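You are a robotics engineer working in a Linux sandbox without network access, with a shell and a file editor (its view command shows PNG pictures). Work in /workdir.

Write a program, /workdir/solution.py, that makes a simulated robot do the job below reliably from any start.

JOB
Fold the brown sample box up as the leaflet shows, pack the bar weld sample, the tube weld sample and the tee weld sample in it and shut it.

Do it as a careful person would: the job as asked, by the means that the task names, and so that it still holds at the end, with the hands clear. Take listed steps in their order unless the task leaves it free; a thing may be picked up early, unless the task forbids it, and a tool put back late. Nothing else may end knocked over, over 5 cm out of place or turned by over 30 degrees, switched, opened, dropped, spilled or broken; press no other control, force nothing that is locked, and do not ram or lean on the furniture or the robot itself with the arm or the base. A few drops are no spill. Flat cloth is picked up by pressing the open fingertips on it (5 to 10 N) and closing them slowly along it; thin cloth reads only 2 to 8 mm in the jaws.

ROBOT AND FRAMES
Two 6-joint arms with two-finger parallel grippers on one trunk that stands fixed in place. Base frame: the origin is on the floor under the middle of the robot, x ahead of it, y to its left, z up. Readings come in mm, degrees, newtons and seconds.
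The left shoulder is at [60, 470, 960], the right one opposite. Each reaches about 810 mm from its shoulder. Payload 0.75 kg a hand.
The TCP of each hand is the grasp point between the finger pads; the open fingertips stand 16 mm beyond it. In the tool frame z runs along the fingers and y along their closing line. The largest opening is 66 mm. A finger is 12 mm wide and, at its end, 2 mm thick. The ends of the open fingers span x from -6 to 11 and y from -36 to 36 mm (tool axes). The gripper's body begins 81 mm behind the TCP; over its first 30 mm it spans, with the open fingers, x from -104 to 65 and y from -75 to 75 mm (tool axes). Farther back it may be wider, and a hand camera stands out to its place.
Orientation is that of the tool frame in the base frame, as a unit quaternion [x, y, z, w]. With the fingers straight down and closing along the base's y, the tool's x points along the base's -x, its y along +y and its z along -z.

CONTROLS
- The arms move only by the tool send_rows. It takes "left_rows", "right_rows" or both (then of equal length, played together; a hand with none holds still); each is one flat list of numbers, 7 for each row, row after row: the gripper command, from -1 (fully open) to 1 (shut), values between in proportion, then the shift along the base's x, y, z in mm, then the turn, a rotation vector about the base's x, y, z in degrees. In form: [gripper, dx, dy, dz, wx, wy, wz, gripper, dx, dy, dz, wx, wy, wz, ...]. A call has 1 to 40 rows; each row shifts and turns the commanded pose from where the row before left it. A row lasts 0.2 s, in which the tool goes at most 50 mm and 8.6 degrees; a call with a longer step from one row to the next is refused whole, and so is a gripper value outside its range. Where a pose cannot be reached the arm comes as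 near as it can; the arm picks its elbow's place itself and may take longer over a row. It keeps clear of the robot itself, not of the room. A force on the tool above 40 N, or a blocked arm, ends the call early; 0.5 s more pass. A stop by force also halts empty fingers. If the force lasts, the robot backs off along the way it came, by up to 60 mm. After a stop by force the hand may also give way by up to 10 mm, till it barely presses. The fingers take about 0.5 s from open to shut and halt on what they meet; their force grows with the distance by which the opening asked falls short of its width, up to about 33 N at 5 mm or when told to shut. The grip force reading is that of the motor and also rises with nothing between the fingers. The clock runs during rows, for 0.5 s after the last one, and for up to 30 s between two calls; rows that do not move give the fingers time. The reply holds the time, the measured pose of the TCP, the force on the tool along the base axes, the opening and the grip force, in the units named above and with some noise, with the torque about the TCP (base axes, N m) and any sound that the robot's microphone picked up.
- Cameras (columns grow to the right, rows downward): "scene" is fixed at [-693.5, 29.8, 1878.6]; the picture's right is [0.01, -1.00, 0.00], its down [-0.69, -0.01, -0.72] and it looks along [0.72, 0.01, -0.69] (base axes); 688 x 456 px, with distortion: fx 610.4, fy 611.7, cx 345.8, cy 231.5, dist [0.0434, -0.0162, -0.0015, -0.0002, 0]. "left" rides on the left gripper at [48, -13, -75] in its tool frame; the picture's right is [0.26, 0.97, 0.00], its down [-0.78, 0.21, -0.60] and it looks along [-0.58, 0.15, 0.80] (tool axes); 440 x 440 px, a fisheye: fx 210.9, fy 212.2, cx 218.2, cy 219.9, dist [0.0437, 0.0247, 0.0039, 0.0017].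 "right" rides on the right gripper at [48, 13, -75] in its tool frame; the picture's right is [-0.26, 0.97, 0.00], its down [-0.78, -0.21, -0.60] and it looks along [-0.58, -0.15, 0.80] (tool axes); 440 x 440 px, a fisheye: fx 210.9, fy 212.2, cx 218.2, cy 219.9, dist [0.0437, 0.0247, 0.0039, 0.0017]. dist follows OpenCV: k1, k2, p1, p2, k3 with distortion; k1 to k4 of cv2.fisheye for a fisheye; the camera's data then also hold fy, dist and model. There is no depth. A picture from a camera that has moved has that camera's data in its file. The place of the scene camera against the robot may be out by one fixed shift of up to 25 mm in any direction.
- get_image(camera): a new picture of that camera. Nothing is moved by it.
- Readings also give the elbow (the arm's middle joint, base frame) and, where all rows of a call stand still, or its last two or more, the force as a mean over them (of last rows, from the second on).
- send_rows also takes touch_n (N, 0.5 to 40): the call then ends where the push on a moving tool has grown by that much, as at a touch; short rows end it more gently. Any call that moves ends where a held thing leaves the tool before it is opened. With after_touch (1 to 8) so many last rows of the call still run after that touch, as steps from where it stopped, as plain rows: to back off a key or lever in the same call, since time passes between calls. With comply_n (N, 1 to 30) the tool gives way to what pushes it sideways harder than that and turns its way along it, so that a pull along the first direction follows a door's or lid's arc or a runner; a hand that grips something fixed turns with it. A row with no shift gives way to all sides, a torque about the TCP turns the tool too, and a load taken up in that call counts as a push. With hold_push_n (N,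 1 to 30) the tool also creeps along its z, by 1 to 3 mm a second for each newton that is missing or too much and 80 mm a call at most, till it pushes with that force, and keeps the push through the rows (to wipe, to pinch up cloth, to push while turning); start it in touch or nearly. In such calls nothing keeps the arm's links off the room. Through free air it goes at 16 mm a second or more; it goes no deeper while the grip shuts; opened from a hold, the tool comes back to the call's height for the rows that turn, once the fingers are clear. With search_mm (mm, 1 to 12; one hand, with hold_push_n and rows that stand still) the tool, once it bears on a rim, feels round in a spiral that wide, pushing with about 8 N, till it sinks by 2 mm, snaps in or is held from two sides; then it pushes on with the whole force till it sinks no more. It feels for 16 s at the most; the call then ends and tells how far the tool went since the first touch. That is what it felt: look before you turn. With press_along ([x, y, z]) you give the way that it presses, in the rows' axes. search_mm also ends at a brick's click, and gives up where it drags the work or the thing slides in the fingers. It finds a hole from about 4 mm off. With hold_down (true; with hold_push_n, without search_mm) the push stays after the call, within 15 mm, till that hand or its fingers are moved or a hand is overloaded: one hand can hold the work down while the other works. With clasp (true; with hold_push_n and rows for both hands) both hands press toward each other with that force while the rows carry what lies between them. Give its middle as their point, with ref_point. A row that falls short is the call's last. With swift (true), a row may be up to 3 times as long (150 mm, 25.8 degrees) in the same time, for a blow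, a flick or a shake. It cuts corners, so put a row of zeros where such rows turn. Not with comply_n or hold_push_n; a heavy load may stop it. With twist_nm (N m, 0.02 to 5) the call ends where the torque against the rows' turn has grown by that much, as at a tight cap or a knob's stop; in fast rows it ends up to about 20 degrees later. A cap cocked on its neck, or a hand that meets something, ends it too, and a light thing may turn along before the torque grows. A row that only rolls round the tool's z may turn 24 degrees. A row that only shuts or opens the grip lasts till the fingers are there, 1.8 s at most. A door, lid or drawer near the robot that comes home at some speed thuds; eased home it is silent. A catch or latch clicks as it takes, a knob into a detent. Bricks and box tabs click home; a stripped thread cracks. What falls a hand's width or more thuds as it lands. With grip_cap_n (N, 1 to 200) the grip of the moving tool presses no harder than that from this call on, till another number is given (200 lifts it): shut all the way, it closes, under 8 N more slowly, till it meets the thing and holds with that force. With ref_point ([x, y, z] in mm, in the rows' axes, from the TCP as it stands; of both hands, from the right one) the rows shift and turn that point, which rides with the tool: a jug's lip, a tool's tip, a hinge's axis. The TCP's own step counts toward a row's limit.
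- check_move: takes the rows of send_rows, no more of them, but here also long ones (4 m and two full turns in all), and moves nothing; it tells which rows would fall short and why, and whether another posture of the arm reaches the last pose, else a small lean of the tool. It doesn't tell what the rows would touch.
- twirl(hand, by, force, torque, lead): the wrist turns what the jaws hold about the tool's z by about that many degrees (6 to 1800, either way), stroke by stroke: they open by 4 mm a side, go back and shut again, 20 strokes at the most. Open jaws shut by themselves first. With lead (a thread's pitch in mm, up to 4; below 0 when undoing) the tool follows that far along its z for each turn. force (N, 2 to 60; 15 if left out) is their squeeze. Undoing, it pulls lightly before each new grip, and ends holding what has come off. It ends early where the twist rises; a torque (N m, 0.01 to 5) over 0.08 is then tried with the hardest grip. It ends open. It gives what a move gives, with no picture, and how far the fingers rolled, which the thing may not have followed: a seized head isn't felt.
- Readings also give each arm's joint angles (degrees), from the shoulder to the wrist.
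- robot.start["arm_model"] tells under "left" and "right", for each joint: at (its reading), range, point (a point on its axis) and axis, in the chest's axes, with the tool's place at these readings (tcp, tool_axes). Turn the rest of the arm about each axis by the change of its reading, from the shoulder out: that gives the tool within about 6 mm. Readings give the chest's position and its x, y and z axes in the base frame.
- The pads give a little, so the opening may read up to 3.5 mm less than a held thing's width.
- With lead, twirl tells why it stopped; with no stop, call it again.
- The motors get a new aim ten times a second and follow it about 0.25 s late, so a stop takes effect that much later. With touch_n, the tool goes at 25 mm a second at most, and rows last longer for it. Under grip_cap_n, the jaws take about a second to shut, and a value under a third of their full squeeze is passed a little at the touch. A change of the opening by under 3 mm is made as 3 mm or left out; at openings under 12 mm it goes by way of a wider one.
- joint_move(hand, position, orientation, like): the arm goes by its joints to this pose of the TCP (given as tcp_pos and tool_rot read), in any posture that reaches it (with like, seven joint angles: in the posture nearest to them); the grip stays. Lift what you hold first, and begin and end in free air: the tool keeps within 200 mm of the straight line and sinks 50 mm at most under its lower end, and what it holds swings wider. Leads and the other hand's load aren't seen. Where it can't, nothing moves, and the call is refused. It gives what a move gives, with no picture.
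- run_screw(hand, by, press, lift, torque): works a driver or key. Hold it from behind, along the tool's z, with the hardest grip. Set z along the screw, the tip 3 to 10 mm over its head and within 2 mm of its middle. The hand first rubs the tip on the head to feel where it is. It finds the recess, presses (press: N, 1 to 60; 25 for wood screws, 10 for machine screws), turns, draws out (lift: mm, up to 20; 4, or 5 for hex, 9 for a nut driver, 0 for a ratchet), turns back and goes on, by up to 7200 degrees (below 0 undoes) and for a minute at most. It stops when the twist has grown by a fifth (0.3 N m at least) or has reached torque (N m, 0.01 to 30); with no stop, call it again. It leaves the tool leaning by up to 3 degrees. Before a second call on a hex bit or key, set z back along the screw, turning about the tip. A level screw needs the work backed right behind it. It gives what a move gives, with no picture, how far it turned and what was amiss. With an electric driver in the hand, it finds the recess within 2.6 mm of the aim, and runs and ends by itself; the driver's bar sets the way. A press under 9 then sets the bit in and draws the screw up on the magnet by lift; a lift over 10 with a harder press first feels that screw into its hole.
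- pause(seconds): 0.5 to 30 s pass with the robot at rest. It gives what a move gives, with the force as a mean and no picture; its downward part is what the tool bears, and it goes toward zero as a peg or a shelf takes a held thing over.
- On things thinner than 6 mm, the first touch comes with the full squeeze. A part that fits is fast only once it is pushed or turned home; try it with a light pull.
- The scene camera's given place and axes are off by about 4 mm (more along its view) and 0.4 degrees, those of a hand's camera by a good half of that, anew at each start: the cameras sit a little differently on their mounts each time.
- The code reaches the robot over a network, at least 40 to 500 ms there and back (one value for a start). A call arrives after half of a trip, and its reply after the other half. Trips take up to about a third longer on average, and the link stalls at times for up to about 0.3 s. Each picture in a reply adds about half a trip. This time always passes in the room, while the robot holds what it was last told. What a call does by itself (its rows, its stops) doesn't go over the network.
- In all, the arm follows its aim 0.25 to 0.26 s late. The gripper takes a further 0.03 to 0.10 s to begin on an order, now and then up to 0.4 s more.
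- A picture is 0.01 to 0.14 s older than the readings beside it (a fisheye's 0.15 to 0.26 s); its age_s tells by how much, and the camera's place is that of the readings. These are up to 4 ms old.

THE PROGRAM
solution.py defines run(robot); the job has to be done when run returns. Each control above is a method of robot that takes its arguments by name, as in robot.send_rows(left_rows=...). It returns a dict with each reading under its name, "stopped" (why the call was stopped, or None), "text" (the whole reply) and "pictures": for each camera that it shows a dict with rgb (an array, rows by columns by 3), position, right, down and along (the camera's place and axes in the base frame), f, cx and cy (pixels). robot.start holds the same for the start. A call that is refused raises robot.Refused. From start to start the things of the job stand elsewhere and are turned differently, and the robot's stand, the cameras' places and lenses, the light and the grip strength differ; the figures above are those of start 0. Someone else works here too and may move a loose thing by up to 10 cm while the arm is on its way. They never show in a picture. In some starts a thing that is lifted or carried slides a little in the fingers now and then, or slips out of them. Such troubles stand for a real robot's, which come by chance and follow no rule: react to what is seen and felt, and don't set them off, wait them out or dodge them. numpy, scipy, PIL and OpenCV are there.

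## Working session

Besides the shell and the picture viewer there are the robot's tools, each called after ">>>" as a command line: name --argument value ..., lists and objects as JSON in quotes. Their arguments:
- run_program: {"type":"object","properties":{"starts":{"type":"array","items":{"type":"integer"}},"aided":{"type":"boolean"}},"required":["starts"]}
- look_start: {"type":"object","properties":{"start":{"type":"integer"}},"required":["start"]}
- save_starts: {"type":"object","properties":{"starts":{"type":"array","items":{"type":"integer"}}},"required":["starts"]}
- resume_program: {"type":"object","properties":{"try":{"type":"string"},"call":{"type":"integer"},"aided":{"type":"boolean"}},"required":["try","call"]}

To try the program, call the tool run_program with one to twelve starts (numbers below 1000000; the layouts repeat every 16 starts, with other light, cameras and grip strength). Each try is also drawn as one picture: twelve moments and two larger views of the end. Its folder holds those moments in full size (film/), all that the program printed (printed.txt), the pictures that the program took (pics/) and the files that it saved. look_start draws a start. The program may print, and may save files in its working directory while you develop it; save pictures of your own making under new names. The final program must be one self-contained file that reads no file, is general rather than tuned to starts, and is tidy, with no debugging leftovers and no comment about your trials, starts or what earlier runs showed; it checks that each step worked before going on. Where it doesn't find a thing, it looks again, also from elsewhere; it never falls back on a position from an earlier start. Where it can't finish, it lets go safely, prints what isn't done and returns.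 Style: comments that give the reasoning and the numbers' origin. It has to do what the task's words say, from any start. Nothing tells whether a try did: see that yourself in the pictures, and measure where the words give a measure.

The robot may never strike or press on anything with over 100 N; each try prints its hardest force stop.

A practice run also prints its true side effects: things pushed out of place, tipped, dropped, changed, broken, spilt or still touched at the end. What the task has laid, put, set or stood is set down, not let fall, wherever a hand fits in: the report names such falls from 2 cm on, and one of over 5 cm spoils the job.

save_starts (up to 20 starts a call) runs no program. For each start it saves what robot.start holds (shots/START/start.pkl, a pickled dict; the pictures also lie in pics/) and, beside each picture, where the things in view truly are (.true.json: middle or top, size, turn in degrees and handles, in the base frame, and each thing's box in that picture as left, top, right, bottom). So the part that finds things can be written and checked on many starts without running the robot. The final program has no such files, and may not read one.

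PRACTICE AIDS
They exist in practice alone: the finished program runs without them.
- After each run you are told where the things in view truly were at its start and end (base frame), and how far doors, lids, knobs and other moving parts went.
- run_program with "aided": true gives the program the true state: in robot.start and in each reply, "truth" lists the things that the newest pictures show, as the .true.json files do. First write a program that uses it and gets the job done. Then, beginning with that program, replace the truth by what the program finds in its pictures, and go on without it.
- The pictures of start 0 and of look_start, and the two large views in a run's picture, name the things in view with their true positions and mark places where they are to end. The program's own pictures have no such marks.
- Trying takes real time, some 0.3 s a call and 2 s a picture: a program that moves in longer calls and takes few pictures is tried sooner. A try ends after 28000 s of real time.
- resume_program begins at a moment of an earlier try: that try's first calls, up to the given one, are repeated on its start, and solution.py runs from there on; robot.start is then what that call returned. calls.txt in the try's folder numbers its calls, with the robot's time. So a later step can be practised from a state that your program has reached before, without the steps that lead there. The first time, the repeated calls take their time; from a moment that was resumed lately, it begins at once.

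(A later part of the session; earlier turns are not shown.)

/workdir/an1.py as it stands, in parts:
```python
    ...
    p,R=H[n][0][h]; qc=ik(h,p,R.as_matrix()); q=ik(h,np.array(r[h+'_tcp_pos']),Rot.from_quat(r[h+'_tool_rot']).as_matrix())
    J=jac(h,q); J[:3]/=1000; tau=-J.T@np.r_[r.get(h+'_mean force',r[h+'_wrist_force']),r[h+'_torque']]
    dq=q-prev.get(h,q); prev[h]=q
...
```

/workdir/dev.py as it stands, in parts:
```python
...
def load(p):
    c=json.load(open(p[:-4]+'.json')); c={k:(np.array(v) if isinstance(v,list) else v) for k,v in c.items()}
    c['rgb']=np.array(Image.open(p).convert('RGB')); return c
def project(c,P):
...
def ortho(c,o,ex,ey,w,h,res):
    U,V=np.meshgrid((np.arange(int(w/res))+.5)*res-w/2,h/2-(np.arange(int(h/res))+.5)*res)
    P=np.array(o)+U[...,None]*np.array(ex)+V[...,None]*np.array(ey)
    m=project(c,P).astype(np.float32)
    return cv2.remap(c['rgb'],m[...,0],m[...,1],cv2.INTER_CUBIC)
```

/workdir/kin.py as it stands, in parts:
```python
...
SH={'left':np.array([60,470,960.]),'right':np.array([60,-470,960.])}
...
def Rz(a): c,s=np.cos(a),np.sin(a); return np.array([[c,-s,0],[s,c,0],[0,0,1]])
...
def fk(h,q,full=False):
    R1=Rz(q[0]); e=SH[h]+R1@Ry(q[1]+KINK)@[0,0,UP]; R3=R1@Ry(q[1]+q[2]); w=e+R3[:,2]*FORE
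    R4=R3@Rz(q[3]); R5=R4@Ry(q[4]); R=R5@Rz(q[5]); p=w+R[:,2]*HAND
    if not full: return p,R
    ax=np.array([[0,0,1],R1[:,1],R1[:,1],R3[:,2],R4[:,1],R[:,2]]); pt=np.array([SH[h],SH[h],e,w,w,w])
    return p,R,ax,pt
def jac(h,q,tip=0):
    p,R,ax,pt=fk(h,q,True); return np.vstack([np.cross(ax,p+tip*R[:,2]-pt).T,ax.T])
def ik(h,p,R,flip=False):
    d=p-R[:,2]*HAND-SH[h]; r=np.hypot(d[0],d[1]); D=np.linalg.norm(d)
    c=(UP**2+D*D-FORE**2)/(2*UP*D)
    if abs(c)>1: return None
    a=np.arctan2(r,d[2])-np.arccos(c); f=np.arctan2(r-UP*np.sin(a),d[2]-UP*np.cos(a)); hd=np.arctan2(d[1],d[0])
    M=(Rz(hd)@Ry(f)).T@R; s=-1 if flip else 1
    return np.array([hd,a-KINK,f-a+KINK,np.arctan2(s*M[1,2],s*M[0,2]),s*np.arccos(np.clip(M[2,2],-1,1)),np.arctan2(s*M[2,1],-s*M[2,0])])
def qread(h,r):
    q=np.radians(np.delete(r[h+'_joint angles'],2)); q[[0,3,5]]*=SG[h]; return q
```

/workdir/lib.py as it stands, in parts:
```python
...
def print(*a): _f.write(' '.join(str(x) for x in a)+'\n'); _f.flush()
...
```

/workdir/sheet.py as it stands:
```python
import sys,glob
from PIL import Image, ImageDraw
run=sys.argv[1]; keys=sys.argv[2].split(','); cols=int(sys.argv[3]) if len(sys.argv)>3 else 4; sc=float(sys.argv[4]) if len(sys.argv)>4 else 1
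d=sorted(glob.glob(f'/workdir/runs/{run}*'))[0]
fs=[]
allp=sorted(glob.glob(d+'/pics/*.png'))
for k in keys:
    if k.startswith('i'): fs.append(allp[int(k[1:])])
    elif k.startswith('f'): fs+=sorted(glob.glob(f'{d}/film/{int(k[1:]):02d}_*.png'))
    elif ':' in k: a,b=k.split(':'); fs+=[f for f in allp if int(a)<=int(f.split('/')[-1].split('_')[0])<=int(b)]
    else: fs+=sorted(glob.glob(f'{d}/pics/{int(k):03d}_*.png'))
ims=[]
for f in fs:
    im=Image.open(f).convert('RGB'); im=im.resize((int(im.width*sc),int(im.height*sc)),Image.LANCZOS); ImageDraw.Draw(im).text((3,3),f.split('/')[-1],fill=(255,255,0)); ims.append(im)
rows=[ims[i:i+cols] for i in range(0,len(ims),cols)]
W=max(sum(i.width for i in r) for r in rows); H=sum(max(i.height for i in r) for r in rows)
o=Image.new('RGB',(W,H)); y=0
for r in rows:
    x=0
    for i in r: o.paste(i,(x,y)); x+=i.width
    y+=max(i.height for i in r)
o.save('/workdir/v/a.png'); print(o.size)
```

```bash
cd /workdir
cat > an3.py <<'E'
import pickle,sys,glob,cv2; from kin import *; from dev import *
from scipy.optimize import least_squares
from scipy.ndimage import map_coordinates
np.set_printoptions(suppress=True,precision=1,linewidth=200)
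HALF=np.array([(0,322.5),(72,322.5),(82,284),(87,282),(87,275.5),(127,259.5),(127,179),(114,153.5),(99.5,137.5),(88.5,134),(94,132),(130,132),(139,113),(140,78),(140,-78),(139,-118),(130,-137),(94,-137),(92,-131),(88,-136),(87,-183),(69,-183),(67,-186),(35,-186),(33,-183),(0,-183)],float)
def samples(half,step=6):
    P=[];N=[];I=[]
    for sg in (1,-1):
        for i,(a,b) in enumerate(zip(half[:-1],half[1:])):
            L=np.linalg.norm(b-a)
            if L<12: continue
            u=(b-a)/L; n=np.array([-u[1],u[0]])
            for t in np.linspace(3,L-3,max(2,int(L/step))): P.append((a+u*t)*[sg,1]);N.append(n*[sg,1]);I.append(i)
    return np.array(P),np.array(N),np.array(I)
def moved(c,x):
    R=Rot.from_rotvec(x[3:],degrees=True); d=dict(c); d['position']=c['position']+x[:3]
    for k in ('right','down','along'): d[k]=R.apply(c[k])
    return d
def fit(c,o,yaw,half=HALF):
    R=Rz(np.radians(yaw)); P,N,I=samples(half); P=np.c_[P,0*P[:,0]]@R.T+[o[0],o[1],740]; N=np.c_[N,0*N[:,0]]@R.T
    P[:,2]+=3*(((c['position']-P)*N).sum(1)<0)
    im=cv2.GaussianBlur(c['rgb'].astype(np.float32),(0,0),0.7); f=im[...,0]-im[...,2]; s=f/(im.sum(-1)+30)
    x=np.zeros(6)
    for W in (24,20,12,6,3,3):
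        d=moved(c,x); u=project(d,P); n=project(d,P+N*.5)-u; t=project(d,P+np.cross(N,[0,0,.5]))-u; t/=np.linalg.norm(t,axis=1)[:,None]; n-=t*(n*t).sum(1)[:,None]; n/=np.linalg.norm(n,axis=1)[:,None]
        k=np.arange(-W-3,W+3.01,.5); U=u[:,None]+k[:,None]*n[:,None]
        F=map_coordinates(f,[U[...,1],U[...,0]],order=1); S=map_coordinates(s,[U[...,1],U[...,0]],order=1)
        G=(F[:,4:-8]-F[:,8:-4])*((S[:,:-12]>0.06)&(S[:,12:]<-0.04)); j=G.argmax(1).clip(1,G.shape[1]-2); r=np.arange(len(j)); ok=G[r,j]>10
        G=F[:,4:-8]-F[:,8:-4]; a,b,e=G[r,j-1],G[r,j],G[r,j+1]; off=k[j+6]+.5*np.clip((a-e)/(2*(a-2*b+e)-1e-9),-1,1); q=u+off[:,None]*n
        res=lambda x:np.r_[((project(moved(c,x),P[ok])-q[ok])*n[ok]).sum(1),x/[20,20,20,5,5,5]]
        x=least_squares(res,x,loss='soft_l1' if W>6 else 'cauchy',f_scale=max(.5,W/8)).x
    r=res(x)[:-6]; mm=r/np.abs(((project(moved(c,x),P[ok]+N[ok])-project(moved(c,x),P[ok]))*n[ok]).sum(1))
    return x,r,mm,I[ok]
if __name__=='__main__':
    d=glob.glob(f'runs/{sys.argv[1]}*')[0]
    st,L,PP=pickle.load(open(d+'/log.pkl','rb')); out=[]; M=[];II=[]
    for n,h,c,rd,T in PP:
        x,r,mm,I=fit(c,T['box']['centre'],float(sys.argv[2])); M+=list(mm);II+=list(I)
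        tip=np.array(rd[h+'_tcp_pos'])+Rot.from_quat(rd[h+'_tool_rot']).apply([0,0,16]); e=Rot.from_rotvec(x[3:],degrees=True).apply(tip-c['position'])+c['position']+x[:3]-tip
        print(n,h,len(r),round(np.median(abs(r)),2),x,'tip',e,np.degrees(qread(h,rd)).round()); out.append((h,c,rd,x,len(r),np.median(abs(r))))
    M=np.array(M);II=np.array(II)
    print([(int(i),round(float(-np.median(M[II==i])),1)) for i in np.unique(II)])
    pickle.dump(out,open(d+'/fit.pkl','wb'))
E
time python3 an3.py 006 1
```

```text
3 left 85 0.15 [ 0.9  0.4  2.9 -1.3  0.8  1.4] tip [-0.3  1.3  1.3] [-60.  40.  81.  38.  53. -80.]
5 left 103 0.21 [ 1.5 -1.7  4.8 -1.3  0.8  1.8] tip [ 3.5 -3.1  6.9] [-29.  21.  90. -32.  62.  88.]
7 left 95 0.13 [ 0.9 -2.3  1.5 -0.5  0.7  1.4] tip [-2.  -2.6  0.6] [ -54.   34.   77.   19.   99. -121.]
12 left 117 0.19 [-0.6 -0.5  3.2 -1.3 -0.4  2.2] tip [ 2.  -2.   4.4] [-16.  33.  83. -19.  79.  39.]
14 left 70 0.07 [-1.2 -4.   0.7 -0.1 -0.4  1.3] tip [-2.2 -4.1  0.7] [-34.  35.  84.   6.  89. -68.]
16 left 94 0.17 [ 2.9  0.7  3.3 -0.5  0.   2.5] tip [2.4 0.9 3.2] [-25.  16. 119. -23.  45. -42.]
21 left 134 0.19 [ 1.5  0.7  3.2 -1.2  0.2  2. ] tip [0.8 0.4 2.8] [-43.  21.  94.  -7.  50. -66.]
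23 left 120 0.15 [ 3.   0.1  2.5 -0.9  1.1  1.9] tip [0.1 0.3 0.9] [ -48.   13.  105.   19.   42. -118.]
25 left 111 0.17 [ 0.6 -2.9  1.4 -0.5  0.8  1.4] tip [-2.3 -3.   0.4] [ -53.   22.   88.   22.   92. -123.]
30 left 110 0.13 [ 1.1 -0.4  3.4 -1.   0.1  2.3] tip [1.9 0.9 3.7] [-42.  11. 117. -20.  29. -27.]
32 left 71 0.08 [-1.7 -1.9  1.4 -1.   0.   2.4] tip [ 1.1 -4.8  2.6] [-29.  33.  97. -26.  77.  80.]
34 left 110 0.18 [ 3.2  1.6  3.2 -0.8  0.1  2.7] tip [2.8 1.4 3.1] [-22.  12. 120. -27.  46. -39.]
39 left 139 0.23 [ 1.1  0.1  2.5 -1.3 -0.3  1.6] tip [ 2.1 -2.3  2.8] [-22.  54.  47. -17. 106.  -6.]
41 left 57 0.08 [-2.2 -5.6 -0.1  0.1 -0.3  1.4] tip [-3.3 -4.5  0.2] [-39.  25. 101.  21.  75. -58.]
43 left 103 0.17 [ 0.1  1.4  4.  -1.7 -0.1  1.5] tip [-0.3 -0.   3.4] [-26.  22.  90.   4.  67. -38.]
48 left 129 0.14 [-1.5 -2.2  7.4 -1.3  1.2  2.2] tip [-2.6  0.   5.4] [-42. -11. 144.  45.  23. -76.]
50 left 161 0.23 [-0.   3.8  3.  -1.2  0.6  1.7] tip [-1.8  2.8  2.1] [ -55.   25.   88.    6.   46. -121.]
52 left 135 0.21 [ 0.8 -1.   3.  -1.1  0.3  1.8] tip [-0.5 -1.5  2.4] [-49.  18.  94.  -3.  66. -69.]
57 left 140 0.2 [ 0.3 -0.6  3.9 -1.4  0.2  2.3] tip [ 2.6 -0.4  5.3] [-26.  -2. 129. -28.  42.  46.]
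59 left 86 0.14 [-4.7 -4.   2.1 -1.4 -0.1  2. ] tip [-2.6 -4.1  3.6] [-44.  24.  94.   7.  45.  26.]
61 left 110 0.13 [-0.9 -1.4  2.5 -1.5  0.1  1.8] tip [-0.1 -0.7  3.1] [-42.  16.  96.   3.  41. -19.]
66 left 93 0.19 [ 2.9  0.8  2.6 -1.   0.2  1.5] tip [ 1.7 -1.1  2.1] [-35.  55.  41. -15. 104. -68.]
85 right 155 0.17 [-2.2  5.8 -3.   0.  -2.7  4. ] tip [-1.   8.7 -1.1] [55. 36. 86.  0. 54. -2.]
87 right 42 0.09 [-10.9   7.9  -2.2  -1.9  -4.    4.5] tip [-3.9 10.7  3.2] [ 52.  37.  75. -16.  72.  50.]
89 right 103 0.17 [-3.   5.5 -1.  -1.  -3.5  3.9] tip [-2.8  9.9  2.9] [ 47.  15. 103.  -8.  32.  18.]
94 right 140 0.21 [-2.2  7.1 -2.1 -0.1 -2.7  3.7] tip [-1.8  8.1 -1.3] [ 52.  44.  67.   2.  63. -33.]
96 right 93 0.13 [ 4.  11.5 -2.1 -2.  -1.2  2.1] tip [ 7.8 10.2  0.7] [ 54.  56.  26. -11. 105.  90.]
98 right 69 0.18 [-0.6  7.4 -7.5 -1.9 -1.7  2.1] tip [ 3.8  3.6 -6.6] [ 42.  57.  38.  14.  95. 107.]
103 right 72 0.21 [ 5.7 13.  -2.  -2.4 -0.7  2.6] tip [9.5 9.6 0.5] [ 49.  40.  58.   2.  92. 106.]
105 right 77 0.2 [ 1.   9.2 -2.8 -0.5 -1.5  2.4] tip [ 4.6  9.6 -1.8] [56. 54. 47.  5. 94. 55.]
107 right 98 0.16 [ 1.9  9.7  0.2 -0.7 -1.6  2.8] tip [ 4.5 11.8  2. ] [ 61.  53.  41. -12.  90.  38.]
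112 right 98 0.19 [ 2.3  8.3 -1.9 -0.6 -2.   4.3] tip [ 0.7 12.2 -0.2] [ 57.  40.  65. -27.  58. -11.]
[(0, -0.1), (1, -0.4), (4, 0.3), (5, 0.2), (6, 0.2), (7, -0.2), (10, 0.1), (11, -1.4), (12, -1.4), (13, 0.1), (14, -1.1), (15, -0.8), (16, 1.1), (19, 0.3), (20, -0.1), (22, -0.1), (24, 0.0)]
real	0m1.881s
user	0m1.740s
sys	0m0.194s
```

```bash
cd /workdir; python3 - <<'E'
s=open('an3.py').read()
s=s.replace("return x,r,mm,I[ok]","fit.obs=(P[ok],N[ok],q[ok],n[ok],I[ok]); return x,r,mm,I[ok]").replace("len(r),np.median(abs(r))))","len(r),np.median(abs(r)),fit.obs))")
open('an3.py','w').write(s)
E
python3 an3.py 006 1 >/dev/null; cat > an4.py <<'E'
import pickle,sys,glob; from kin import *; from dev import *; from an3 import HALF
from scipy.optimize import least_squares
np.set_printoptions(suppress=True,precision=2,linewidth=200)
def grav(h,q):
    p,R,ax,pt=fk(h,q,True); e,w=pt[2],pt[3]; t=np.zeros(6)
    for j0,c,m in ((1,(pt[0]+e)/2+(e-pt[0])*0.18,0.8),(2,(e+w)/2,0.85),(5,w+R[:,2]*100-R[:,0]*10,0.8)):
        for j in range(j0+1): t[j]+=ax[j]@np.cross((c-pt[j])/1000,[0,0,-9.81*m])
    return t
d=glob.glob(f'runs/{sys.argv[1]}*')[0]
F=pickle.load(open(d+'/fit.pkl','rb')); D=[]
for h,c,rd,x,n,m,obs in F:
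    p=np.array(rd[h+'_tcp_pos']); R=Rot.from_quat(rd[h+'_tool_rot']).as_matrix(); q=ik(h,p,R); C=np.column_stack([c['right'],c['down'],c['along']])
    D.append((h,c,q,grav(h,q),R.T@(c['position']-p),R.T@C,obs))
for h in SH: 
    v=[x for x in D if x[0]==h]; print(h,np.mean([x[4] for x in v],0),np.std([x[4] for x in v],0),np.mean([x[5] for x in v],0).round(4).tolist())
def res(x,w):
    out=[]
    for h,c,q,g,cp,cR,(P,N,u,n,I) in D:
        y=x[:24] if h=='left' else x[24:48]
        p,R=fk(h,q+np.radians(y[:6]+y[6:12]*g+y[18:24]*np.sign(g))); C=R@Rot.from_rotvec(y[15:18],degrees=True).as_matrix()@cR
        e=dict(c,position=p+R@(cp+y[12:15]),right=C[:,0],down=C[:,1],along=C[:,2])
        Q=(P+N*x[51:][I][:,None]-[388,59,0])@Rz(np.radians(x[48])).T+[388+x[49],59+x[50],0]
        out.append(((project(e,Q)-u)*n).sum(1))
    res.each=[np.sqrt(np.mean(np.minimum(o**2,9))) for o in out]
    return np.r_[np.concatenate(out),x/w]
for name,a,b in (('offs',1e-3,1e-3),('comp',.3,1e-3),('comp+lash',.3,1)):
    w=np.r_[[3]*6,[a]*6,[2]*3,[.3]*3,[b]*6]; w=np.r_[w,w,.3,.3,.3,[1]*26]
    s=least_squares(res,np.zeros(77),args=(w,),loss='soft_l1',f_scale=.5,max_nfev=15); res(s.x,w)
    print(name,np.round(res.each,1)); print(s.x[:48].reshape(2,24)); print(s.x[48:51],s.x[51:].round(1))
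E
time python3 an4.py 006
```

```text
left [ 47.37 -12.49 -74.72] [0.35 0.36 0.22] [[0.2558, -0.7753, -0.5774], [0.9667, 0.2053, 0.1527], [0.0002, -0.5973, 0.802]]
right [ 47.06  12.68 -74.77] [0.25 0.69 0.26] [[-0.2557, -0.7755, -0.5772], [0.9667, -0.2055, -0.1522], [-0.0006, -0.5969, 0.8023]]
offs [0.5 0.6 0.6 0.8 0.4 1.  0.5 0.6 0.6 0.7 1.  0.8 0.6 0.5 0.6 0.9 0.9 0.4 0.8 0.6 0.6 0.6 1.8 0.8 1.5 1.6 1.3 1.5 0.6 1.2 1.7 1.4]
[[ 0.38 -0.29  0.1  -1.46 -0.56 -0.17 -0.   -0.01  0.05  0.    0.    0.   -0.14  0.1  -0.26 -0.13 -0.54 -0.22 -0.    0.02  0.    0.    0.    0.  ]
 [ 0.67  0.24 -0.51 -1.35 -0.6  -0.8   0.    0.02 -0.   -0.    0.    0.   -0.29  0.12  0.08 -0.27 -0.61 -0.96  0.    0.   -0.   -0.   -0.   -0.  ]]
[-0.45 -0.12 -0.3 ] [-0.1 -0.1 -0.  -0.   0.   0.1  0.  -0.  -0.   0.   0.1 -0.1 -0.1  0.  -0.1 -0.   0.1 -0.   0.   0.   0.  -0.   0.   0.   0.   0. ]
comp [0.7 0.6 0.5 0.9 0.5 1.2 0.5 0.6 0.6 0.8 1.1 1.  0.7 0.6 0.7 0.9 1.  0.5 1.1 0.7 0.6 0.6 2.3 1.7 2.3 2.3 2.2 1.9 1.4 2.2 2.3 2.3]
[[ 0.35 -0.13 -0.1  -1.39 -0.48 -0.19  0.   -0.02  0.09  0.08  0.11  0.   -0.1   0.07 -0.1  -0.14 -0.56 -0.22 -0.   -0.   -0.01 -0.   -0.   -0.  ]
 [ 0.32  0.11 -0.11 -0.64 -0.18 -0.44 -0.    0.06 -0.27 -0.07  0.09  0.   -0.14  0.08  0.01 -0.25 -0.37 -0.53 -0.    0.   -0.   -0.    0.    0.  ]]
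[-0.55 -0.04 -0.1 ] [-0.  -0.  -0.  -0.   0.   0.   0.   0.  -0.   0.   0.  -0.  -0.  -0.  -0.  -0.   0.1 -0.  -0.  -0.   0.  -0.   0.   0.   0.   0. ]
comp+lash [0.5 0.3 0.4 0.4 0.2 0.4 0.3 0.3 0.4 0.3 0.6 0.4 0.4 0.4 0.3 0.4 0.3 0.3 0.4 0.3 0.3 0.4 0.5 0.4 0.4 0.4 0.5 0.6 0.5 0.7 0.3 0.3]
[[ 0.43 -0.29  0.29 -1.55 -0.73 -0.18  0.    0.01 -0.   -0.05  0.13  0.05 -0.75  0.42 -0.85 -0.04 -0.41 -0.31 -0.   -0.28  0.28  0.02 -0.02 -0.  ]
 [ 1.13  0.2  -0.18 -2.28 -1.   -0.61  0.    0.    0.   -0.15  0.25  0.02 -0.74  0.4  -0.06 -0.04 -0.47 -1.04  0.    0.19 -0.18 -0.06 -0.12 -0.01]]
[-0.11  0.39 -0.42] [-0.5 -0.6  0.  -0.   0.4  0.2 -0.1 -0.7  0.  -0.   0.9 -0.7 -0.9 -0.1 -0.9 -0.4  1.5  0.   0.   0.1  0.   0.  -0.   0.   0.   0. ]
real	0m9.363s
user	0m13.977s
sys	0m0.059s
```

```bash
cd /workdir; python3 - <<'E'
s=open('an4.py').read()
s=s.replace("D.append((h,c,q,grav(h,q),R.T@(c['position']-p),R.T@C,obs))","""sg=SG[h]; cR=Rot.from_matrix([[-.2557*sg,-.7754,-.5773],[.9667,-.2054*sg,-.1525*sg],[0,-.5971,.8022]]).as_matrix(); cp=np.array([47.3,12.6*sg,-74.7])
    R=Rot.from_matrix(C@cR.T).as_matrix(); q=ik(h,c['position']-R@cp,R)
    D.append((h,c,q,grav(h,q),cp,cR,obs))""").replace("max_nfev=15","max_nfev=40,x_scale=w").replace("for h in SH: \n","for h in []: \n")
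s=s.replace("(('offs',1e-3,1e-3),('comp',.3,1e-3),('comp+lash',.3,1))","(('offs',1e-3,1e-3),('comp',.3,1e-3))")
open('an4.py','w').write(s)
E
time python3 an4.py 006
```

```text
offs [0.6 0.3 0.3 0.4 0.2 0.4 0.3 0.3 0.2 0.3 0.5 0.3 0.4 0.3 0.2 0.4 0.2 0.2 0.3 0.2 0.2 0.3 0.3 0.3 0.4 0.4 0.4 0.5 0.3 0.4 0.3 0.2]
[[ 0.65 -0.34  0.38 -1.53 -0.71 -0.46 -0.   -0.   -0.   -0.    0.    0.   -1.3   0.83 -1.59  0.02 -0.32 -0.01 -0.   -0.    0.   -0.   -0.   -0.  ]
 [ 0.97  0.02  0.1  -2.31 -1.49 -1.93  0.   -0.    0.   -0.    0.   -0.   -2.79  1.1   1.55  0.02 -0.24 -0.03 -0.    0.    0.   -0.    0.   -0.  ]]
[0.11 2.93 0.04] [ 0.2 -0.5 -0.   0.   1.1  0.3 -0.3 -1.1  0.  -0.   1.6 -1.  -1.5 -0.1 -1.5 -0.9  1.8  0.   0.   0.1  0.2  0.   0.2  0.   0.2  0. ]
comp [0.5 0.3 0.2 0.3 0.2 0.4 0.3 0.3 0.2 0.3 0.6 0.3 0.4 0.2 0.3 0.4 0.2 0.2 0.3 0.2 0.2 0.3 0.3 0.3 0.4 0.4 0.4 0.4 0.3 0.3 0.3 0.2]
[[ 0.69  0.03  0.13 -1.51 -0.68 -0.44 -0.   -0.02 -0.   -0.31 -0.1   0.11 -1.4   0.85 -2.43  0.02 -0.29 -0.01 -0.    0.    0.    0.   -0.    0.  ]
 [ 0.89  0.39  0.01 -2.3  -1.49 -1.98  0.   -0.01 -0.03 -0.3  -0.05 -0.02 -2.64  0.8   0.4  -0.02 -0.27 -0.03 -0.    0.    0.    0.   -0.   -0.  ]]
[0.09 3.87 0.01] [ 0.2 -0.4 -0.  -0.   1.1  0.3 -0.2 -1.   0.  -0.   1.4 -1.  -1.5 -0.1 -1.5 -0.9  2.  -0.   0.   0.1  0.3  0.   0.3  0.   0.4  0. ]
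real	0m8.228s
user	0m12.576s
sys	0m0.052s
```

```bash
cd /workdir
cat >> kin.py <<'E'
def grav(h,q):
    p,R,ax,pt=fk(h,q,True); e,w=pt[2],pt[3]; t=np.zeros(6)
    for j0,c,m in ((1,(pt[0]+e)/2+(e-pt[0])*0.18,0.8),(2,(e+w)/2,0.85),(5,w+R[:,2]*100-R[:,0]*10,0.8)):
        for j in range(j0+1): t[j]+=ax[j]@np.cross((c-pt[j])/1000,[0,0,-9.81*m])
    return t
E
cat > lib.py <<'E'
import numpy as np, json, pickle, glob
from scipy.spatial.transform import Rotation as Rot
from kin import *
np.set_printoptions(suppress=True,precision=1,linewidth=200)
A=lambda *a: np.array(a,float)
rad=np.radians; deg=np.degrees
def unit(v): v=np.asarray(v,float); return v/np.linalg.norm(v)
def frame(z,y):
    z=unit(z); y=np.asarray(y,float); y=unit(y-z*(y@z)); return np.column_stack([np.cross(y,z),y,z])
def rv(ax,a): return Rot.from_rotvec(unit(ax)*a,degrees=True).as_matrix()
def rz(a): return rv([0,0,1],a)
def rvec(R): return Rot.from_matrix(R).as_rotvec(degrees=True)
X,Y,Z=np.eye(3)
DOWN=np.diag([-1.,1,-1])
_f=open('out.txt','w')
def print(*a): _f.write(' '.join(str(x) for x in a)+'\n'); _f.flush()
D0=rad([.28,0,.15,.22,.05,.3]); D1=rad([0,.09,.06,0,.1,0]); SAG=rad([0,.11,.17,0,.06,0])
KP=A(110,300,300,25,60,15)
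OFFS={1:{'left':rad([.65,-.34,.38,-1.53,-.71,-.46]),'right':rad([.97,.02,.1,-2.31,-1.49,-1.93])}}
class Arm:
    def __init__(s,h,offs): s.h=h; s.offs=offs; s.lead=np.zeros(6); s.bias=np.zeros(6); s.gap=66; s.F=np.zeros(3); s.flip=False
class Bot:
    def __init__(s,robot,start=1,resume=None):
        s.r=robot; s.last=robot.start; s.T={}; s.n=0; s.H={}; s.L=[]; s.P=[]
        if resume:
            H=pickle.load(open(glob.glob(f'/workdir/runs/{resume[0]}*/hist.pkl')[0],'rb')); s.H={n:v for n,v in H.items() if n<=resume[1]}
            s.a,s.T,last=pickle.loads(s.H[max(s.H)]); s.n=resume[1]; s.last={**last,**s.last}; s.note(robot.start); return
        s.note(robot.start); s.a={h:Arm(h,OFFS[start][h]) for h in SH}
        for h,a in s.a.items():
            p=np.array(s.last[h+'_tcp_pos'])+[0,0,10]; a.cmd=(p,DOWN)
            s.last=robot.joint_move(hand=h,position=p.tolist(),orientation=[0,1,0,0]); s.n+=1; a.q=s.q(h); a.lead=np.zeros(6)
        s.save()
    def save(s):
        s.H[s.n]=pickle.dumps((s.a,s.T,{k:v for k,v in s.last.items() if k!='pictures'})); pickle.dump(s.H,open('hist.pkl','wb')); pickle.dump((s.r.start,s.L,s.P),open('log.pkl','wb'))
    def note(s,r):
        for t in r.get('truth') or []: s.T[t['name'].replace('brown sample box ','').replace('brown sample ','')]=t
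    def q(s,h):
        q=ik(h,np.array(s.last[h+'_tcp_pos']),Rot.from_quat(s.last[h+'_tool_rot']).as_matrix(),s.a[h].flip); return (qread(h,s.last) if q is None else q)+s.a[h].offs
    def pose(s,h,pt=(0,0,16)): p,R=fk(h,s.q(h)); return p+R@pt,R
    def angles(s):
        ab=lambda n:''.join(w[0] for w in n.split()) if ' ' in n else n
        b=s.T['box']; return f"box {[int(v) for v in b['centre']]} {b['yaw']:.0f} t{b['tilt']} "+' '.join(f"{ab(n)}={t['now']:.0f}" for n,t in s.T.items() if 'now' in t and abs(t['now'])>0.5)
    def box(s):
        b=s.T['box']; R=rz(b['yaw']); o=A(*b['centre'][:2],740); return (lambda *p:o+R@A(*p)),R
    def pic(s,c):
        r=s.r.get_image(camera=c); s.n+=1; s.note(r); s.P.append((s.n,c,r['pictures'][c],{k:v for k,v in s.last.items() if k!='pictures'},dict(s.T))); s.save(); print(s.n,'PIC',c,s.angles()); return r['pictures'][c]
    def rows(s,h,wps,pt=(0,0,16),step=25,astep=5,gap=None,F=None):
        """wps: (point position, rotation[, gap[, force]]); pt: the tool point that follows them"""
        a=s.a[h]; pt=np.array(pt,float); out=[]
        if gap is not None: a.gap=gap
        for w in wps:
            p0,R0=fk(h,a.q); p0=p0+R0@pt; p,R=np.array(w[0],float),(R0 if w[1] is None else w[1]); g0=a.gap; F0=a.F
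            g1=w[2] if len(w)>2 and w[2] is not None else g0; F1=np.array(w[3] if len(w)>3 else (F if F is not None else [0,0,0]),float)
            v=rvec(R@R0.T); n=int(max(1,np.ceil(np.linalg.norm(p-p0)/step),np.ceil(np.linalg.norm(v)/astep)))
            for t in np.arange(1,n+1)/n:
                Rt=Rot.from_rotvec(v*t,degrees=True).as_matrix()@R0; pp=p0+(p-p0)*t; q=ik(h,pp-Rt@pt,Rt,a.flip)
                if q is None or q[1]>rad(70) or abs(q[5])>rad(175) or abs(q[3])>rad(175) or q[4]>rad(126): raise RuntimeError(f'unreachable {h} {pp} {None if q is None else deg(q)}')
                a.F=F0+(F1-F0)*t; a.gap=g0+(g1-g0)*t; out+=s.aim(a,q,pt)
        return out
    def aim(s,a,q,pt,dq=None):
        h=a.h; g=grav(h,q); a.lead=np.clip(a.lead+(q-a.q if dq is None else dq)/rad(.1),-1,1); a.q=q
        _,R,ax,P=fk(h,q,True); tau=np.cross(ax,(_+R@pt-P)/1000)@a.F
        p,R=fk(h,q-a.offs-SAG*g+a.lead*(D0+D1*abs(g))+a.bias+tau/KP); d=np.r_[p-a.cmd[0],rvec(R@a.cmd[1].T)]; a.cmd=(p,R)
        n=int(max(1,np.ceil(np.linalg.norm(d[:3])/49),np.ceil(np.linalg.norm(d[3:])/8.5)))
        return [[np.clip(1-a.gap/33,-1,1),*(d/n)]]*n
    def send(s,rows,still=1,**kw):
        n=max(len(v) for v in rows.values())+still
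        rows={h:v+[[np.clip(1-s.a[h].gap/33,-1,1),0,0,0,0,0,0]]*(n-len(v)) for h,v in rows.items()}
        for i in range(0,n,40):
            r=s.r.send_rows(**{h+'_rows':[float(x) for q in v[i:i+40] for x in q] for h,v in rows.items()},**kw); s.n+=1; s.last=r; s.note(r)
            s.L.append((s.n,{h:np.array(v[i:i+40]) for h,v in rows.items()},kw,{k:v for k,v in r.items() if k!='truth'},{h:(a.cmd,a.q) for h,a in s.a.items()}))
            if r['stopped']: print('STOP',r['stopped']); break
        return r
    def say(s,h,pt):
        p,R=fk(h,s.a[h].q); t,Rt=s.pose(h,pt); r=s.last
        print(s.n,h[0],'aim',p+R@pt,'err',t-p-R@pt,rvec(Rt@R.T),'F',r.get(h+'_mean force',r[h+'_wrist_force']),'gap',r[h+'_finger_gap'],*[f'{k}={v}' for k,v in r.items() if 'sound' in k or 'heard' in k or 'micro' in k],'|',s.angles()); s.save()
    def path(s,h,wps,pt=(0,0,16),step=25,astep=5,gap=None,F=None,still=1,fix=0,**kw):
        r=s.send({h:s.rows(h,wps,pt,step,astep,gap,F)},still,**kw); a=s.a[h]
        for i in range(fix):
            e=a.q-s.q(h)
            if np.linalg.norm(jac(h,a.q,16)[:3]@e)<.8: break
            a.bias=a.bias+e*.8; r=s.send({h:s.aim(a,a.q,np.array(pt,float),e*.5)})
        s.say(h,np.array(pt,float)); return r
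    def go(s,h,t,R=None,**kw): return s.path(h,[(t,R)],**kw)
E
cat > solution.py <<'E'
import sys,time; sys.path.insert(0,'/workdir')
from lib import *
def run(robot):
    b=Bot(robot)
    # finger shape: the right camera looks at the left hand
    b.go('left',[340,60,900],DOWN,fix=2)
    Rr=frame([0.15,1,-.1],[-1,0,0])
    b.go('right',[330,-200,950],DOWN); b.go('right',[330,-60,960],Rr,fix=2)
    for a,g in ((0,66),(-45,66),(-90,66),(-90,0),(45,66),(0,66)):
        b.go('left',[340,60,900],rz(a)@DOWN,gap=g,fix=2,still=3); b.pic('right')
    b.go('right',[330,-200,950],Rr); b.go('right',[330,-300,950],DOWN)
    # stiffness
    b.go('left',[330,470,900],DOWN,gap=0)
    b.go('left',[480,470,760],DOWN,fix=2)
    b.go('left',[480,470,740],DOWN,step=5)
    for F in ([0,0,-5],[0,0,-15],[0,0,-25],[0,3,-25],[0,6,-25],[0,9,-25],[0,0,-25],[0,-6,-25],[0,0,-25],[8,0,-25],[-8,0,-25],[0,0,-25],[0,0,0]):
        b.go('left',[480,470,740],DOWN,F=F,still=4)
    b.go('left',[480,470,800],DOWN)
E
```

```text
(no output)
```

>>> run_program --starts '[1]' --aided true

```text
start 1: the program ran to its end; ended at 88 s after 54 calls; force stops 0; side effects: none; picture: runs/007_start1/film.png
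truly, at the start (base frame, mm): brown sample box middle [388.0, 59.0, 741.0], turned 1.0 degrees; bar weld sample middle [589.0, -182.0, 748.0], turned -49.0 degrees; brown sample box inside top [388.0, 60.0, 743.0], turned 1.0 degrees; tube weld sample middle [497.0, -300.0, 750.0], turned -108.0 degrees; tee weld sample middle [334.0, -276.0, 750.0], turned -48.0 degrees; brown sample box left side middle [272.0, 57.0, 741.0], turned to 0.0 degrees (shut 90.0, open 0.0); brown sample box left front ear middle [274.0, -51.0, 741.0], turned to -0.0 degrees (shut 90.0, open 0.0); brown sample box front wall middle [390.0, -47.0, 741.0], turned to -0.0 degrees (shut 90.0, open 0.0); brown sample box wall top middle [390.0, -75.0, 741.0], turned to -0.0 degrees (shut 90.0, open 0.0); brown sample box inner wall middle [390.0, -101.0, 741.0], turned to 0.0 degrees (shut 90.0, open 0.0); brown sample box left back ear middle [271.0, 162.0, 741.0], turned to 0.0 degrees (shut 90.0, open 0.0); brown sample box back wall middle [386.0, 164.0, 741.0], turned to -0.0 degrees (shut 90.0, open 0.0); brown sample box right side middle [504.0, 60.0, 741.0], turned to 0.0 degrees (shut 90.0, open 0.0); brown sample box right front ear middle [505.0, -47.0, 741.0], turned to -0.0 degrees (shut 90.0, open 0.0); brown sample box left lid wing middle [279.0, 266.0, 741.0], turned to 0.0 degrees (shut 90.0, open 0.0); brown sample box right back ear middle [502.0, 166.0, 741.0], turned to 0.0 degrees (shut 90.0, open 0.0)
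truly, at the end (base frame, mm): brown sample box middle [388.0, 59.0, 741.0], turned 1.0 degrees; bar weld sample middle [589.0, -182.0, 748.0], turned -49.0 degrees; brown sample box inside top [388.0, 60.0, 743.0], turned 1.0 degrees; tube weld sample middle [497.0, -300.0, 750.0], turned -108.0 degrees; tee weld sample middle [334.0, -276.0, 750.0], turned -48.0 degrees; brown sample box lid flap middle [383.0, 361.0, 741.0], turned to 0.0 degrees (shut 90.0, open 0.0); brown sample box right lid wing middle [490.0, 270.0, 741.0], turned to 0.0 degrees (shut 90.0, open 0.0); brown sample box lid middle [385.0, 265.0, 741.0], turned to 0.0 degrees (shut 90.0, open 0.0); brown sample box left lid wing middle [279.0, 266.0, 741.0], turned to 0.0 degrees (shut 90.0, open 0.0); brown sample box inner wall middle [390.0, -101.0, 741.0], turned to 0.0 degrees (shut 90.0, open 0.0); brown sample box right back ear middle [502.0, 166.0, 741.0], turned to 0.0 degrees (shut 90.0, open 0.0); brown sample box wall top middle [390.0, -75.0, 741.0], turned to -0.0 degrees (shut 90.0, open 0.0); brown sample box back wall middle [386.0, 164.0, 741.0], turned to -0.0 degrees (shut 90.0, open 0.0); brown sample box left front ear middle [274.0, -51.0, 741.0], turned to -0.0 degrees (shut 90.0, open 0.0); brown sample box front wall middle [390.0, -47.0, 741.0], turned to -0.0 degrees (shut 90.0, open 0.0); leaflet middle [735.0, 221.0, 873.0], turned -70.0 degrees
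truly, parts that move: brown sample box left side turns from 90 (shut) to 0 (open) degrees: 0 at the start, 0 to 0 on the way, 0 at the end; brown sample box left front ear turns from 90 (shut) to 0 (open) degrees: -0 at the start, -0 to -0 on the way, -0 at the end; brown sample box front wall turns from 90 (shut) to 0 (open) degrees: -0 at the start, -0 to -0 on the way, -0 at the end; brown sample box wall top turns from 90 (shut) to 0 (open) degrees: -0 at the start, -0 to -0 on the way, -0 at the end; brown sample box inner wall turns from 90 (shut) to 0 (open) degrees: 0 at the start, 0 to 0 on the way, 0 at the end; brown sample box left back ear turns from 90 (shut) to 0 (open) degrees: 0 at the start, 0 to 0 on the way, 0 at the end; brown sample box back wall turns from 90 (shut) to 0 (open) degrees: -0 at the start, -0 to -0 on the way, -0 at the end; brown sample box right side turns from 90 (shut) to 0 (open) degrees: 0 at the start, 0 to 0 on the way, 0 at the end
```

```bash
cd /workdir; cut -d'|' -f1 runs/007_start1/out.txt; python3 - <<'E'
import pickle; from kin import *; from dev import *
np.set_printoptions(suppress=True,precision=2,linewidth=200)
st,L,P=pickle.load(open('runs/007_start1/log.pkl','rb'))
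for n,rows,kw,r,c in L[-14:-1]:
    h='left'; qc=ik(h,*c[h][0]); q=ik(h,np.array(r[h+'_tcp_pos']),Rot.from_quat(r[h+'_tool_rot']).as_matrix())
    J=jac(h,q); J[:3]/=1000; tau=-J.T@np.r_[r[h+'_mean force'],r[h+'_torque']]
    print(n,np.degrees(qc-q),tau)
OFFS={'left':np.radians([.65,-.34,.38,-1.53,-.71,-.46]),'right':np.radians([.97,.02,.1,-2.31,-1.49,-1.93])}
def tr(h,r): return fk(h,ik(h,np.array(r[h+'_tcp_pos']),Rot.from_quat(r[h+'_tool_rot']).as_matrix())+OFFS[h])
ims=[]
for k,ax in ((0,0),(2,1),(3,1)):
    n,h,c,r,T=P[k]; p,R=tr('right',r); C=R@Rot.from_matrix([[-.2557,-.7754,-.5773],[.9667,-.2054,-.1525],[0,-.5971,.8022]]).as_matrix()
    c=dict(c,position=p+R@[47.3-2.7,12.6+1,-74.7+1],right=C[:,0],down=C[:,1],along=C[:,2]); p,R=tr('left',r)
    im=ortho(c,p-R[:,2]*50,R[:,ax],-R[:,2],220,200,.4); im=(255*(im/255)**.55).astype(np.uint8)
    for v in range(-100,101,20): cv2.line(im,(int(275+v/.4),0),(int(275+v/.4),500),(255,255,0) if v==0 else (0,200,0),1) if v%40==0 else 0
    for z in (16,0,-20,-40,-60,-80): cv2.line(im,(0,int(250+(z+50)/.4)),(550,int(250+(z+50)/.4)),(255,255,0) if z==0 else (0,200,0),1)
    ims.append(im)
Image.fromarray(np.hstack(ims)).save('v/a.png')
E
```

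```text
5 l aim [340.  60. 900.] err [1.4 0.9 0.5] [-0.1 -0.3  0.3] F [2.1, 1.7, -5.6] gap 66.1 
6 r aim [ 330. -200.  950.] err [ 1.1  1.2 -0.9] [-0.   0.1  0.1] F [0.7, 0.1, 4.0] gap 66.1 
9 r aim [330. -60. 960.] err [-0.3  0.5  1.2] [ 0.5 -0.3  0. ] F [-0.5, -0.8, 0.6] gap 66.1 
12 l aim [340.  60. 900.] err [-0.  -0.5 -0.5] [-0.1 -0.1 -0. ] F [-1.4, 2.1, 2.5] gap 66.1 
13 PIC right box [388, 59, 741] 1 t0 
16 l aim [340.  60. 900.] err [ 0.1 -0.1  2.6] [-0.2 -0.2 -0.3] F [3.9, -6.2, -3.7] gap 66.1 
17 PIC right box [388, 59, 741] 1 t0 
20 l aim [340.  60. 900.] err [-0.6 -0.2 -2.1] [0.1 0.  0. ] F [-2.5, 2.6, 0.7] gap 66.1 
21 PIC right box [388, 59, 741] 1 t0 
24 l aim [340.  60. 900.] err [ 0.5 -0.  -0.8] [-0. -0.  0.] F [3.8, -6.4, -1.8] gap 0.0 
25 PIC right box [388, 59, 741] 1 t0 
28 l aim [340.  60. 900.] err [-0.5  0.8  0.2] [ 0.1  0.1 -0.1] F [0.9, -2.5, 0.8] gap 66.1 
29 PIC right box [388, 59, 741] 1 t0 
32 l aim [340.  60. 900.] err [-0.   0.3 -0.2] [-0.1 -0.1  0.3] F [-5.1, 8.1, -0.7] gap 66.1 
33 PIC right box [388, 59, 741] 1 t0 
34 r aim [ 330. -200.  950.] err [-1.8  1.  -0.9] [0.2 0.4 0.3] F [6.4, 3.9, -6.0] gap 66.1 
35 r aim [ 330. -300.  950.] err [-3.2  1.1 -1. ] [-0.1  0.3  0.2] F [-7.1, -4.1, -2.5] gap 66.1 
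36 l aim [330. 470. 900.] err [ 0.6 -3.4 -1.1] [-0.1 -0.3 -0.1] F [8.5, -1.3, -0.9] gap 0.0 
39 l aim [480. 470. 760.] err [-0.2 -0.9 -0.2] [-0.2  0.1 -0.1] F [-6.9, -1.6, 0.9] gap 0.0 
40 l aim [480. 470. 740.] err [1.5 0.  2.9] [-0.2 -0.2 -0.2] F [-3.3, -0.7, 4.6] gap 0.0 
41 l aim [480. 470. 740.] err [ 1.4 -0.2  0.9] [-0.4 -0.2 -0.3] F [1.32, -1.06, 5.05] gap 0.0 
42 l aim [480. 470. 740.] err [ 1.5 -0.1  0.8] [-0.4  0.  -0.3] F [-4.54, -0.95, 13.83] gap 0.0 
43 l aim [480. 470. 740.] err [ 1.5 -0.1  0.7] [-0.4 -0.1 -0.3] F [0.15, -0.68, 21.37] gap 0.0 
44 l aim [480. 470. 740.] err [1.6 0.  0.6] [-0.2 -0.1 -0.4] F [-2.31, -3.52, 23.56] gap 0.0 
45 l aim [480. 470. 740.] err [1.5 0.  0.6] [ 0.2  0.1 -1. ] F [-3.37, -6.23, 22.48] gap 0.0 
46 l aim [480. 470. 740.] err [1.6 0.1 0.6] [ 0.7  0.1 -1.9] F [-2.95, -8.98, 22.76] gap 0.0 
47 l aim [480. 470. 740.] err [ 1.6 -0.   0.6] [-0.   0.1 -1. ] F [-1.17, -0.29, 24.39] gap 0.0 
48 l aim [480. 470. 740.] err [ 1.7 -0.   0.7] [-0.8  0.   0.3] F [1.54, 5.4, 24.7] gap 0.0 
49 l aim [480. 470. 740.] err [1.6 0.  0.6] [-0.7  0.   0.3] F [-0.62, -0.2, 23.7] gap 0.0 
50 l aim [480. 470. 740.] err [1.8 0.1 0.4] [-0.6 -0.1  0. ] F [-5.09, -0.62, 26.06] gap 0.0 
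51 l aim [480. 470. 740.] err [ 1.5 -0.   0.8] [-0.5  0.1  0. ] F [3.54, -0.83, 20.83] gap 0.0 
52 l aim [480. 470. 740.] err [ 1.7 -0.   0.6] [-0.4  0.1  0. ] F [0.01, -0.16, 23.36] gap 0.0 
53 l aim [480. 470. 740.] err [ 1.6 -0.1  0.7] [-0.4  0.1  0. ] F [2.15, -0.79, 7.93] gap 0.0 
54 l aim [480. 470. 800.] err [ 1.6 -0.4  0.9] [-0.4 -0.2 -0. ] F [6.2, -0.1, -5.4] gap 0.0 
41 [ 0.24 -0.02 -0.41 -0.03  0.2   0.27] [0.41 2.22 1.41 0.12 0.09 0.03]
42 [ 0.23  0.64  0.24 -0.03 -0.15  0.25] [ 0.33  5.03  1.04  0.14 -0.8   0.07]
43 [ 0.23  1.48  0.52 -0.03  0.03  0.25] [0.27 9.06 4.44 0.07 0.03 0.02]
44 [0.92 1.46 0.55 0.81 0.04 0.3 ] [ 1.15  9.26  3.64  0.82 -0.68  0.33]
45 [ 1.81  1.36  0.75  1.16 -0.29  0.43] [ 2.41  8.63  3.02  1.14 -0.85  0.2 ]
46 [ 2.69  1.35  0.76  1.51 -0.29  0.22] [ 3.6   9.05  3.48  1.53 -0.52  0.18]
47 [ 0.39  1.34  0.78 -0.52 -0.31  0.09] [ 0.34 10.14  4.57 -0.2  -0.18 -0.22]
48 [-1.33  1.39  0.69 -1.38 -0.16  0.1 ] [-2.02 10.44  5.38 -1.09 -0.02 -0.25]
49 [ 0.04  1.4   0.66  0.47 -0.14  0.27] [-0.1   9.69  4.39  0.2  -0.33  0.18]
50 [ 0.09  1.07 -0.06  0.3  -1.62  0.22] [ 0.08  9.2   2.42  0.23 -1.8   0.18]
51 [0.16 1.73 1.4  0.14 1.33 0.4 ] [0.3  9.77 5.98 0.11 0.93 0.05]
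52 [ 0.21  1.34  0.79 -0.02 -0.32  0.58] [ 0.03  9.76  4.67  0.08 -0.13  0.04]
53 [ 0.23 -0.64 -0.21 -0.02 -0.32  0.59] [0.3  3.53 2.26 0.09 0.16 0.03]
```

View /workdir/v/a.png

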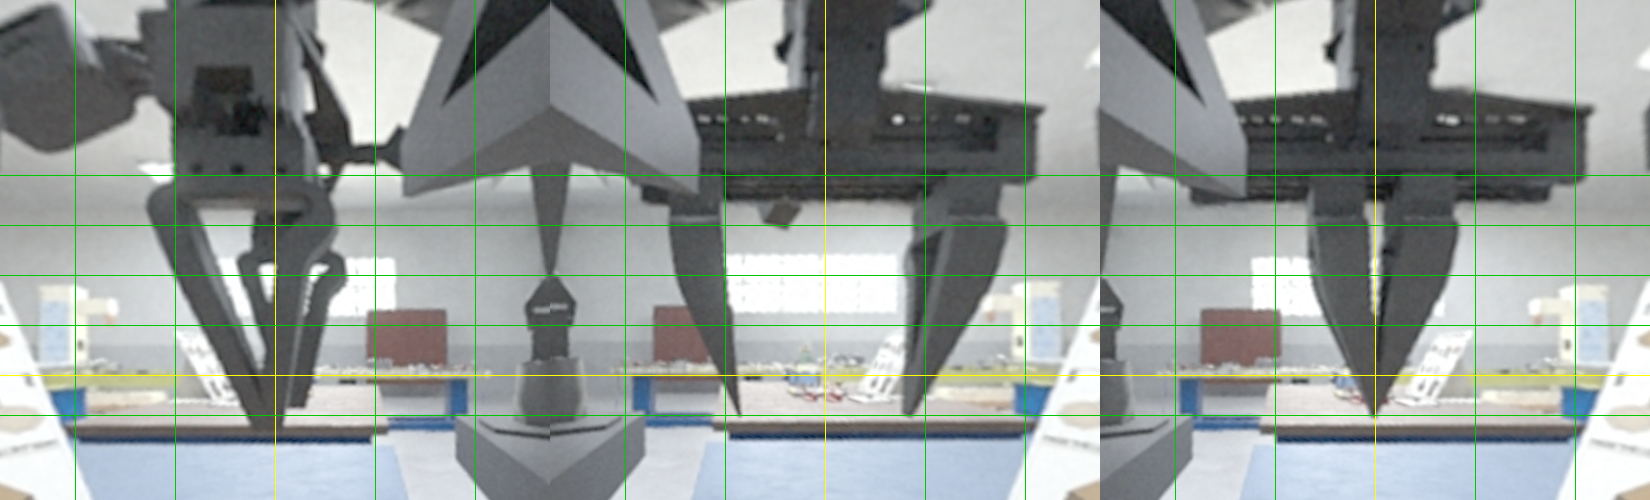

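```bash
cd /workdir
sed -i 's/^KP=.*/KP=A(80,240,220,50,55,20)/' lib.py
cat > solution.py <<'E'
import sys,time; sys.path.insert(0,'/workdir')
from lib import *
def run(robot):
    b=Bot(robot); b.pic('left'); B,R=b.box()
    Rr=frame([0.15,.45,-1],[-1,0,0]); Rr=frame(Rr[:,2],np.cross(Rr[:,2],Z)*-1)
    b.go('left',[330,200,950],DOWN)
    b.go('right',B(10,-45,40),Rr,gap=40,fix=1)
    b.go('right',B(10,-45,3),Rr,step=8); b.go('right',B(10,-45,3),Rr,F=[0,0,-8])
    b.go('right',B(55,-65,3),Rr,F=[2,-1,-8],step=5); b.go('right',B(55,-65,3),Rr,F=[0,0,-14],still=3)
    B,R=b.box()
    t=25; Rl=R@frame([np.sin(rad(t)),0,-np.cos(rad(t))],[-1,0,0]); pt=(2,33,16)
    b.go('left',B(-150,40,40),Rl,pt=pt,fix=2); b.pic('left')
    b.go('left',B(-150,40,5),Rl,pt=pt,step=8,fix=1)
    b.go('left',B(-146,40,1),Rl,pt=pt,step=3,F=[0,0,-2])
    b.go('left',B(-140,40,1),Rl,pt=pt,step=2,F=[3,0,-1]); b.pic('left')
    for a in (5,10,20,30):
        c,s=np.cos(rad(a)),np.sin(rad(a))
        b.go('left',B(-91.5-48.5*c,40,1+48.5*s),Rl,pt=pt,step=2,F=[3*c,0,-3*s+1])
    b.pic('left'); b.pic('scene')
    b.go('left',B(-150,40,15),Rl,pt=pt,step=4,still=3)
E
```

```text
(no output)
```

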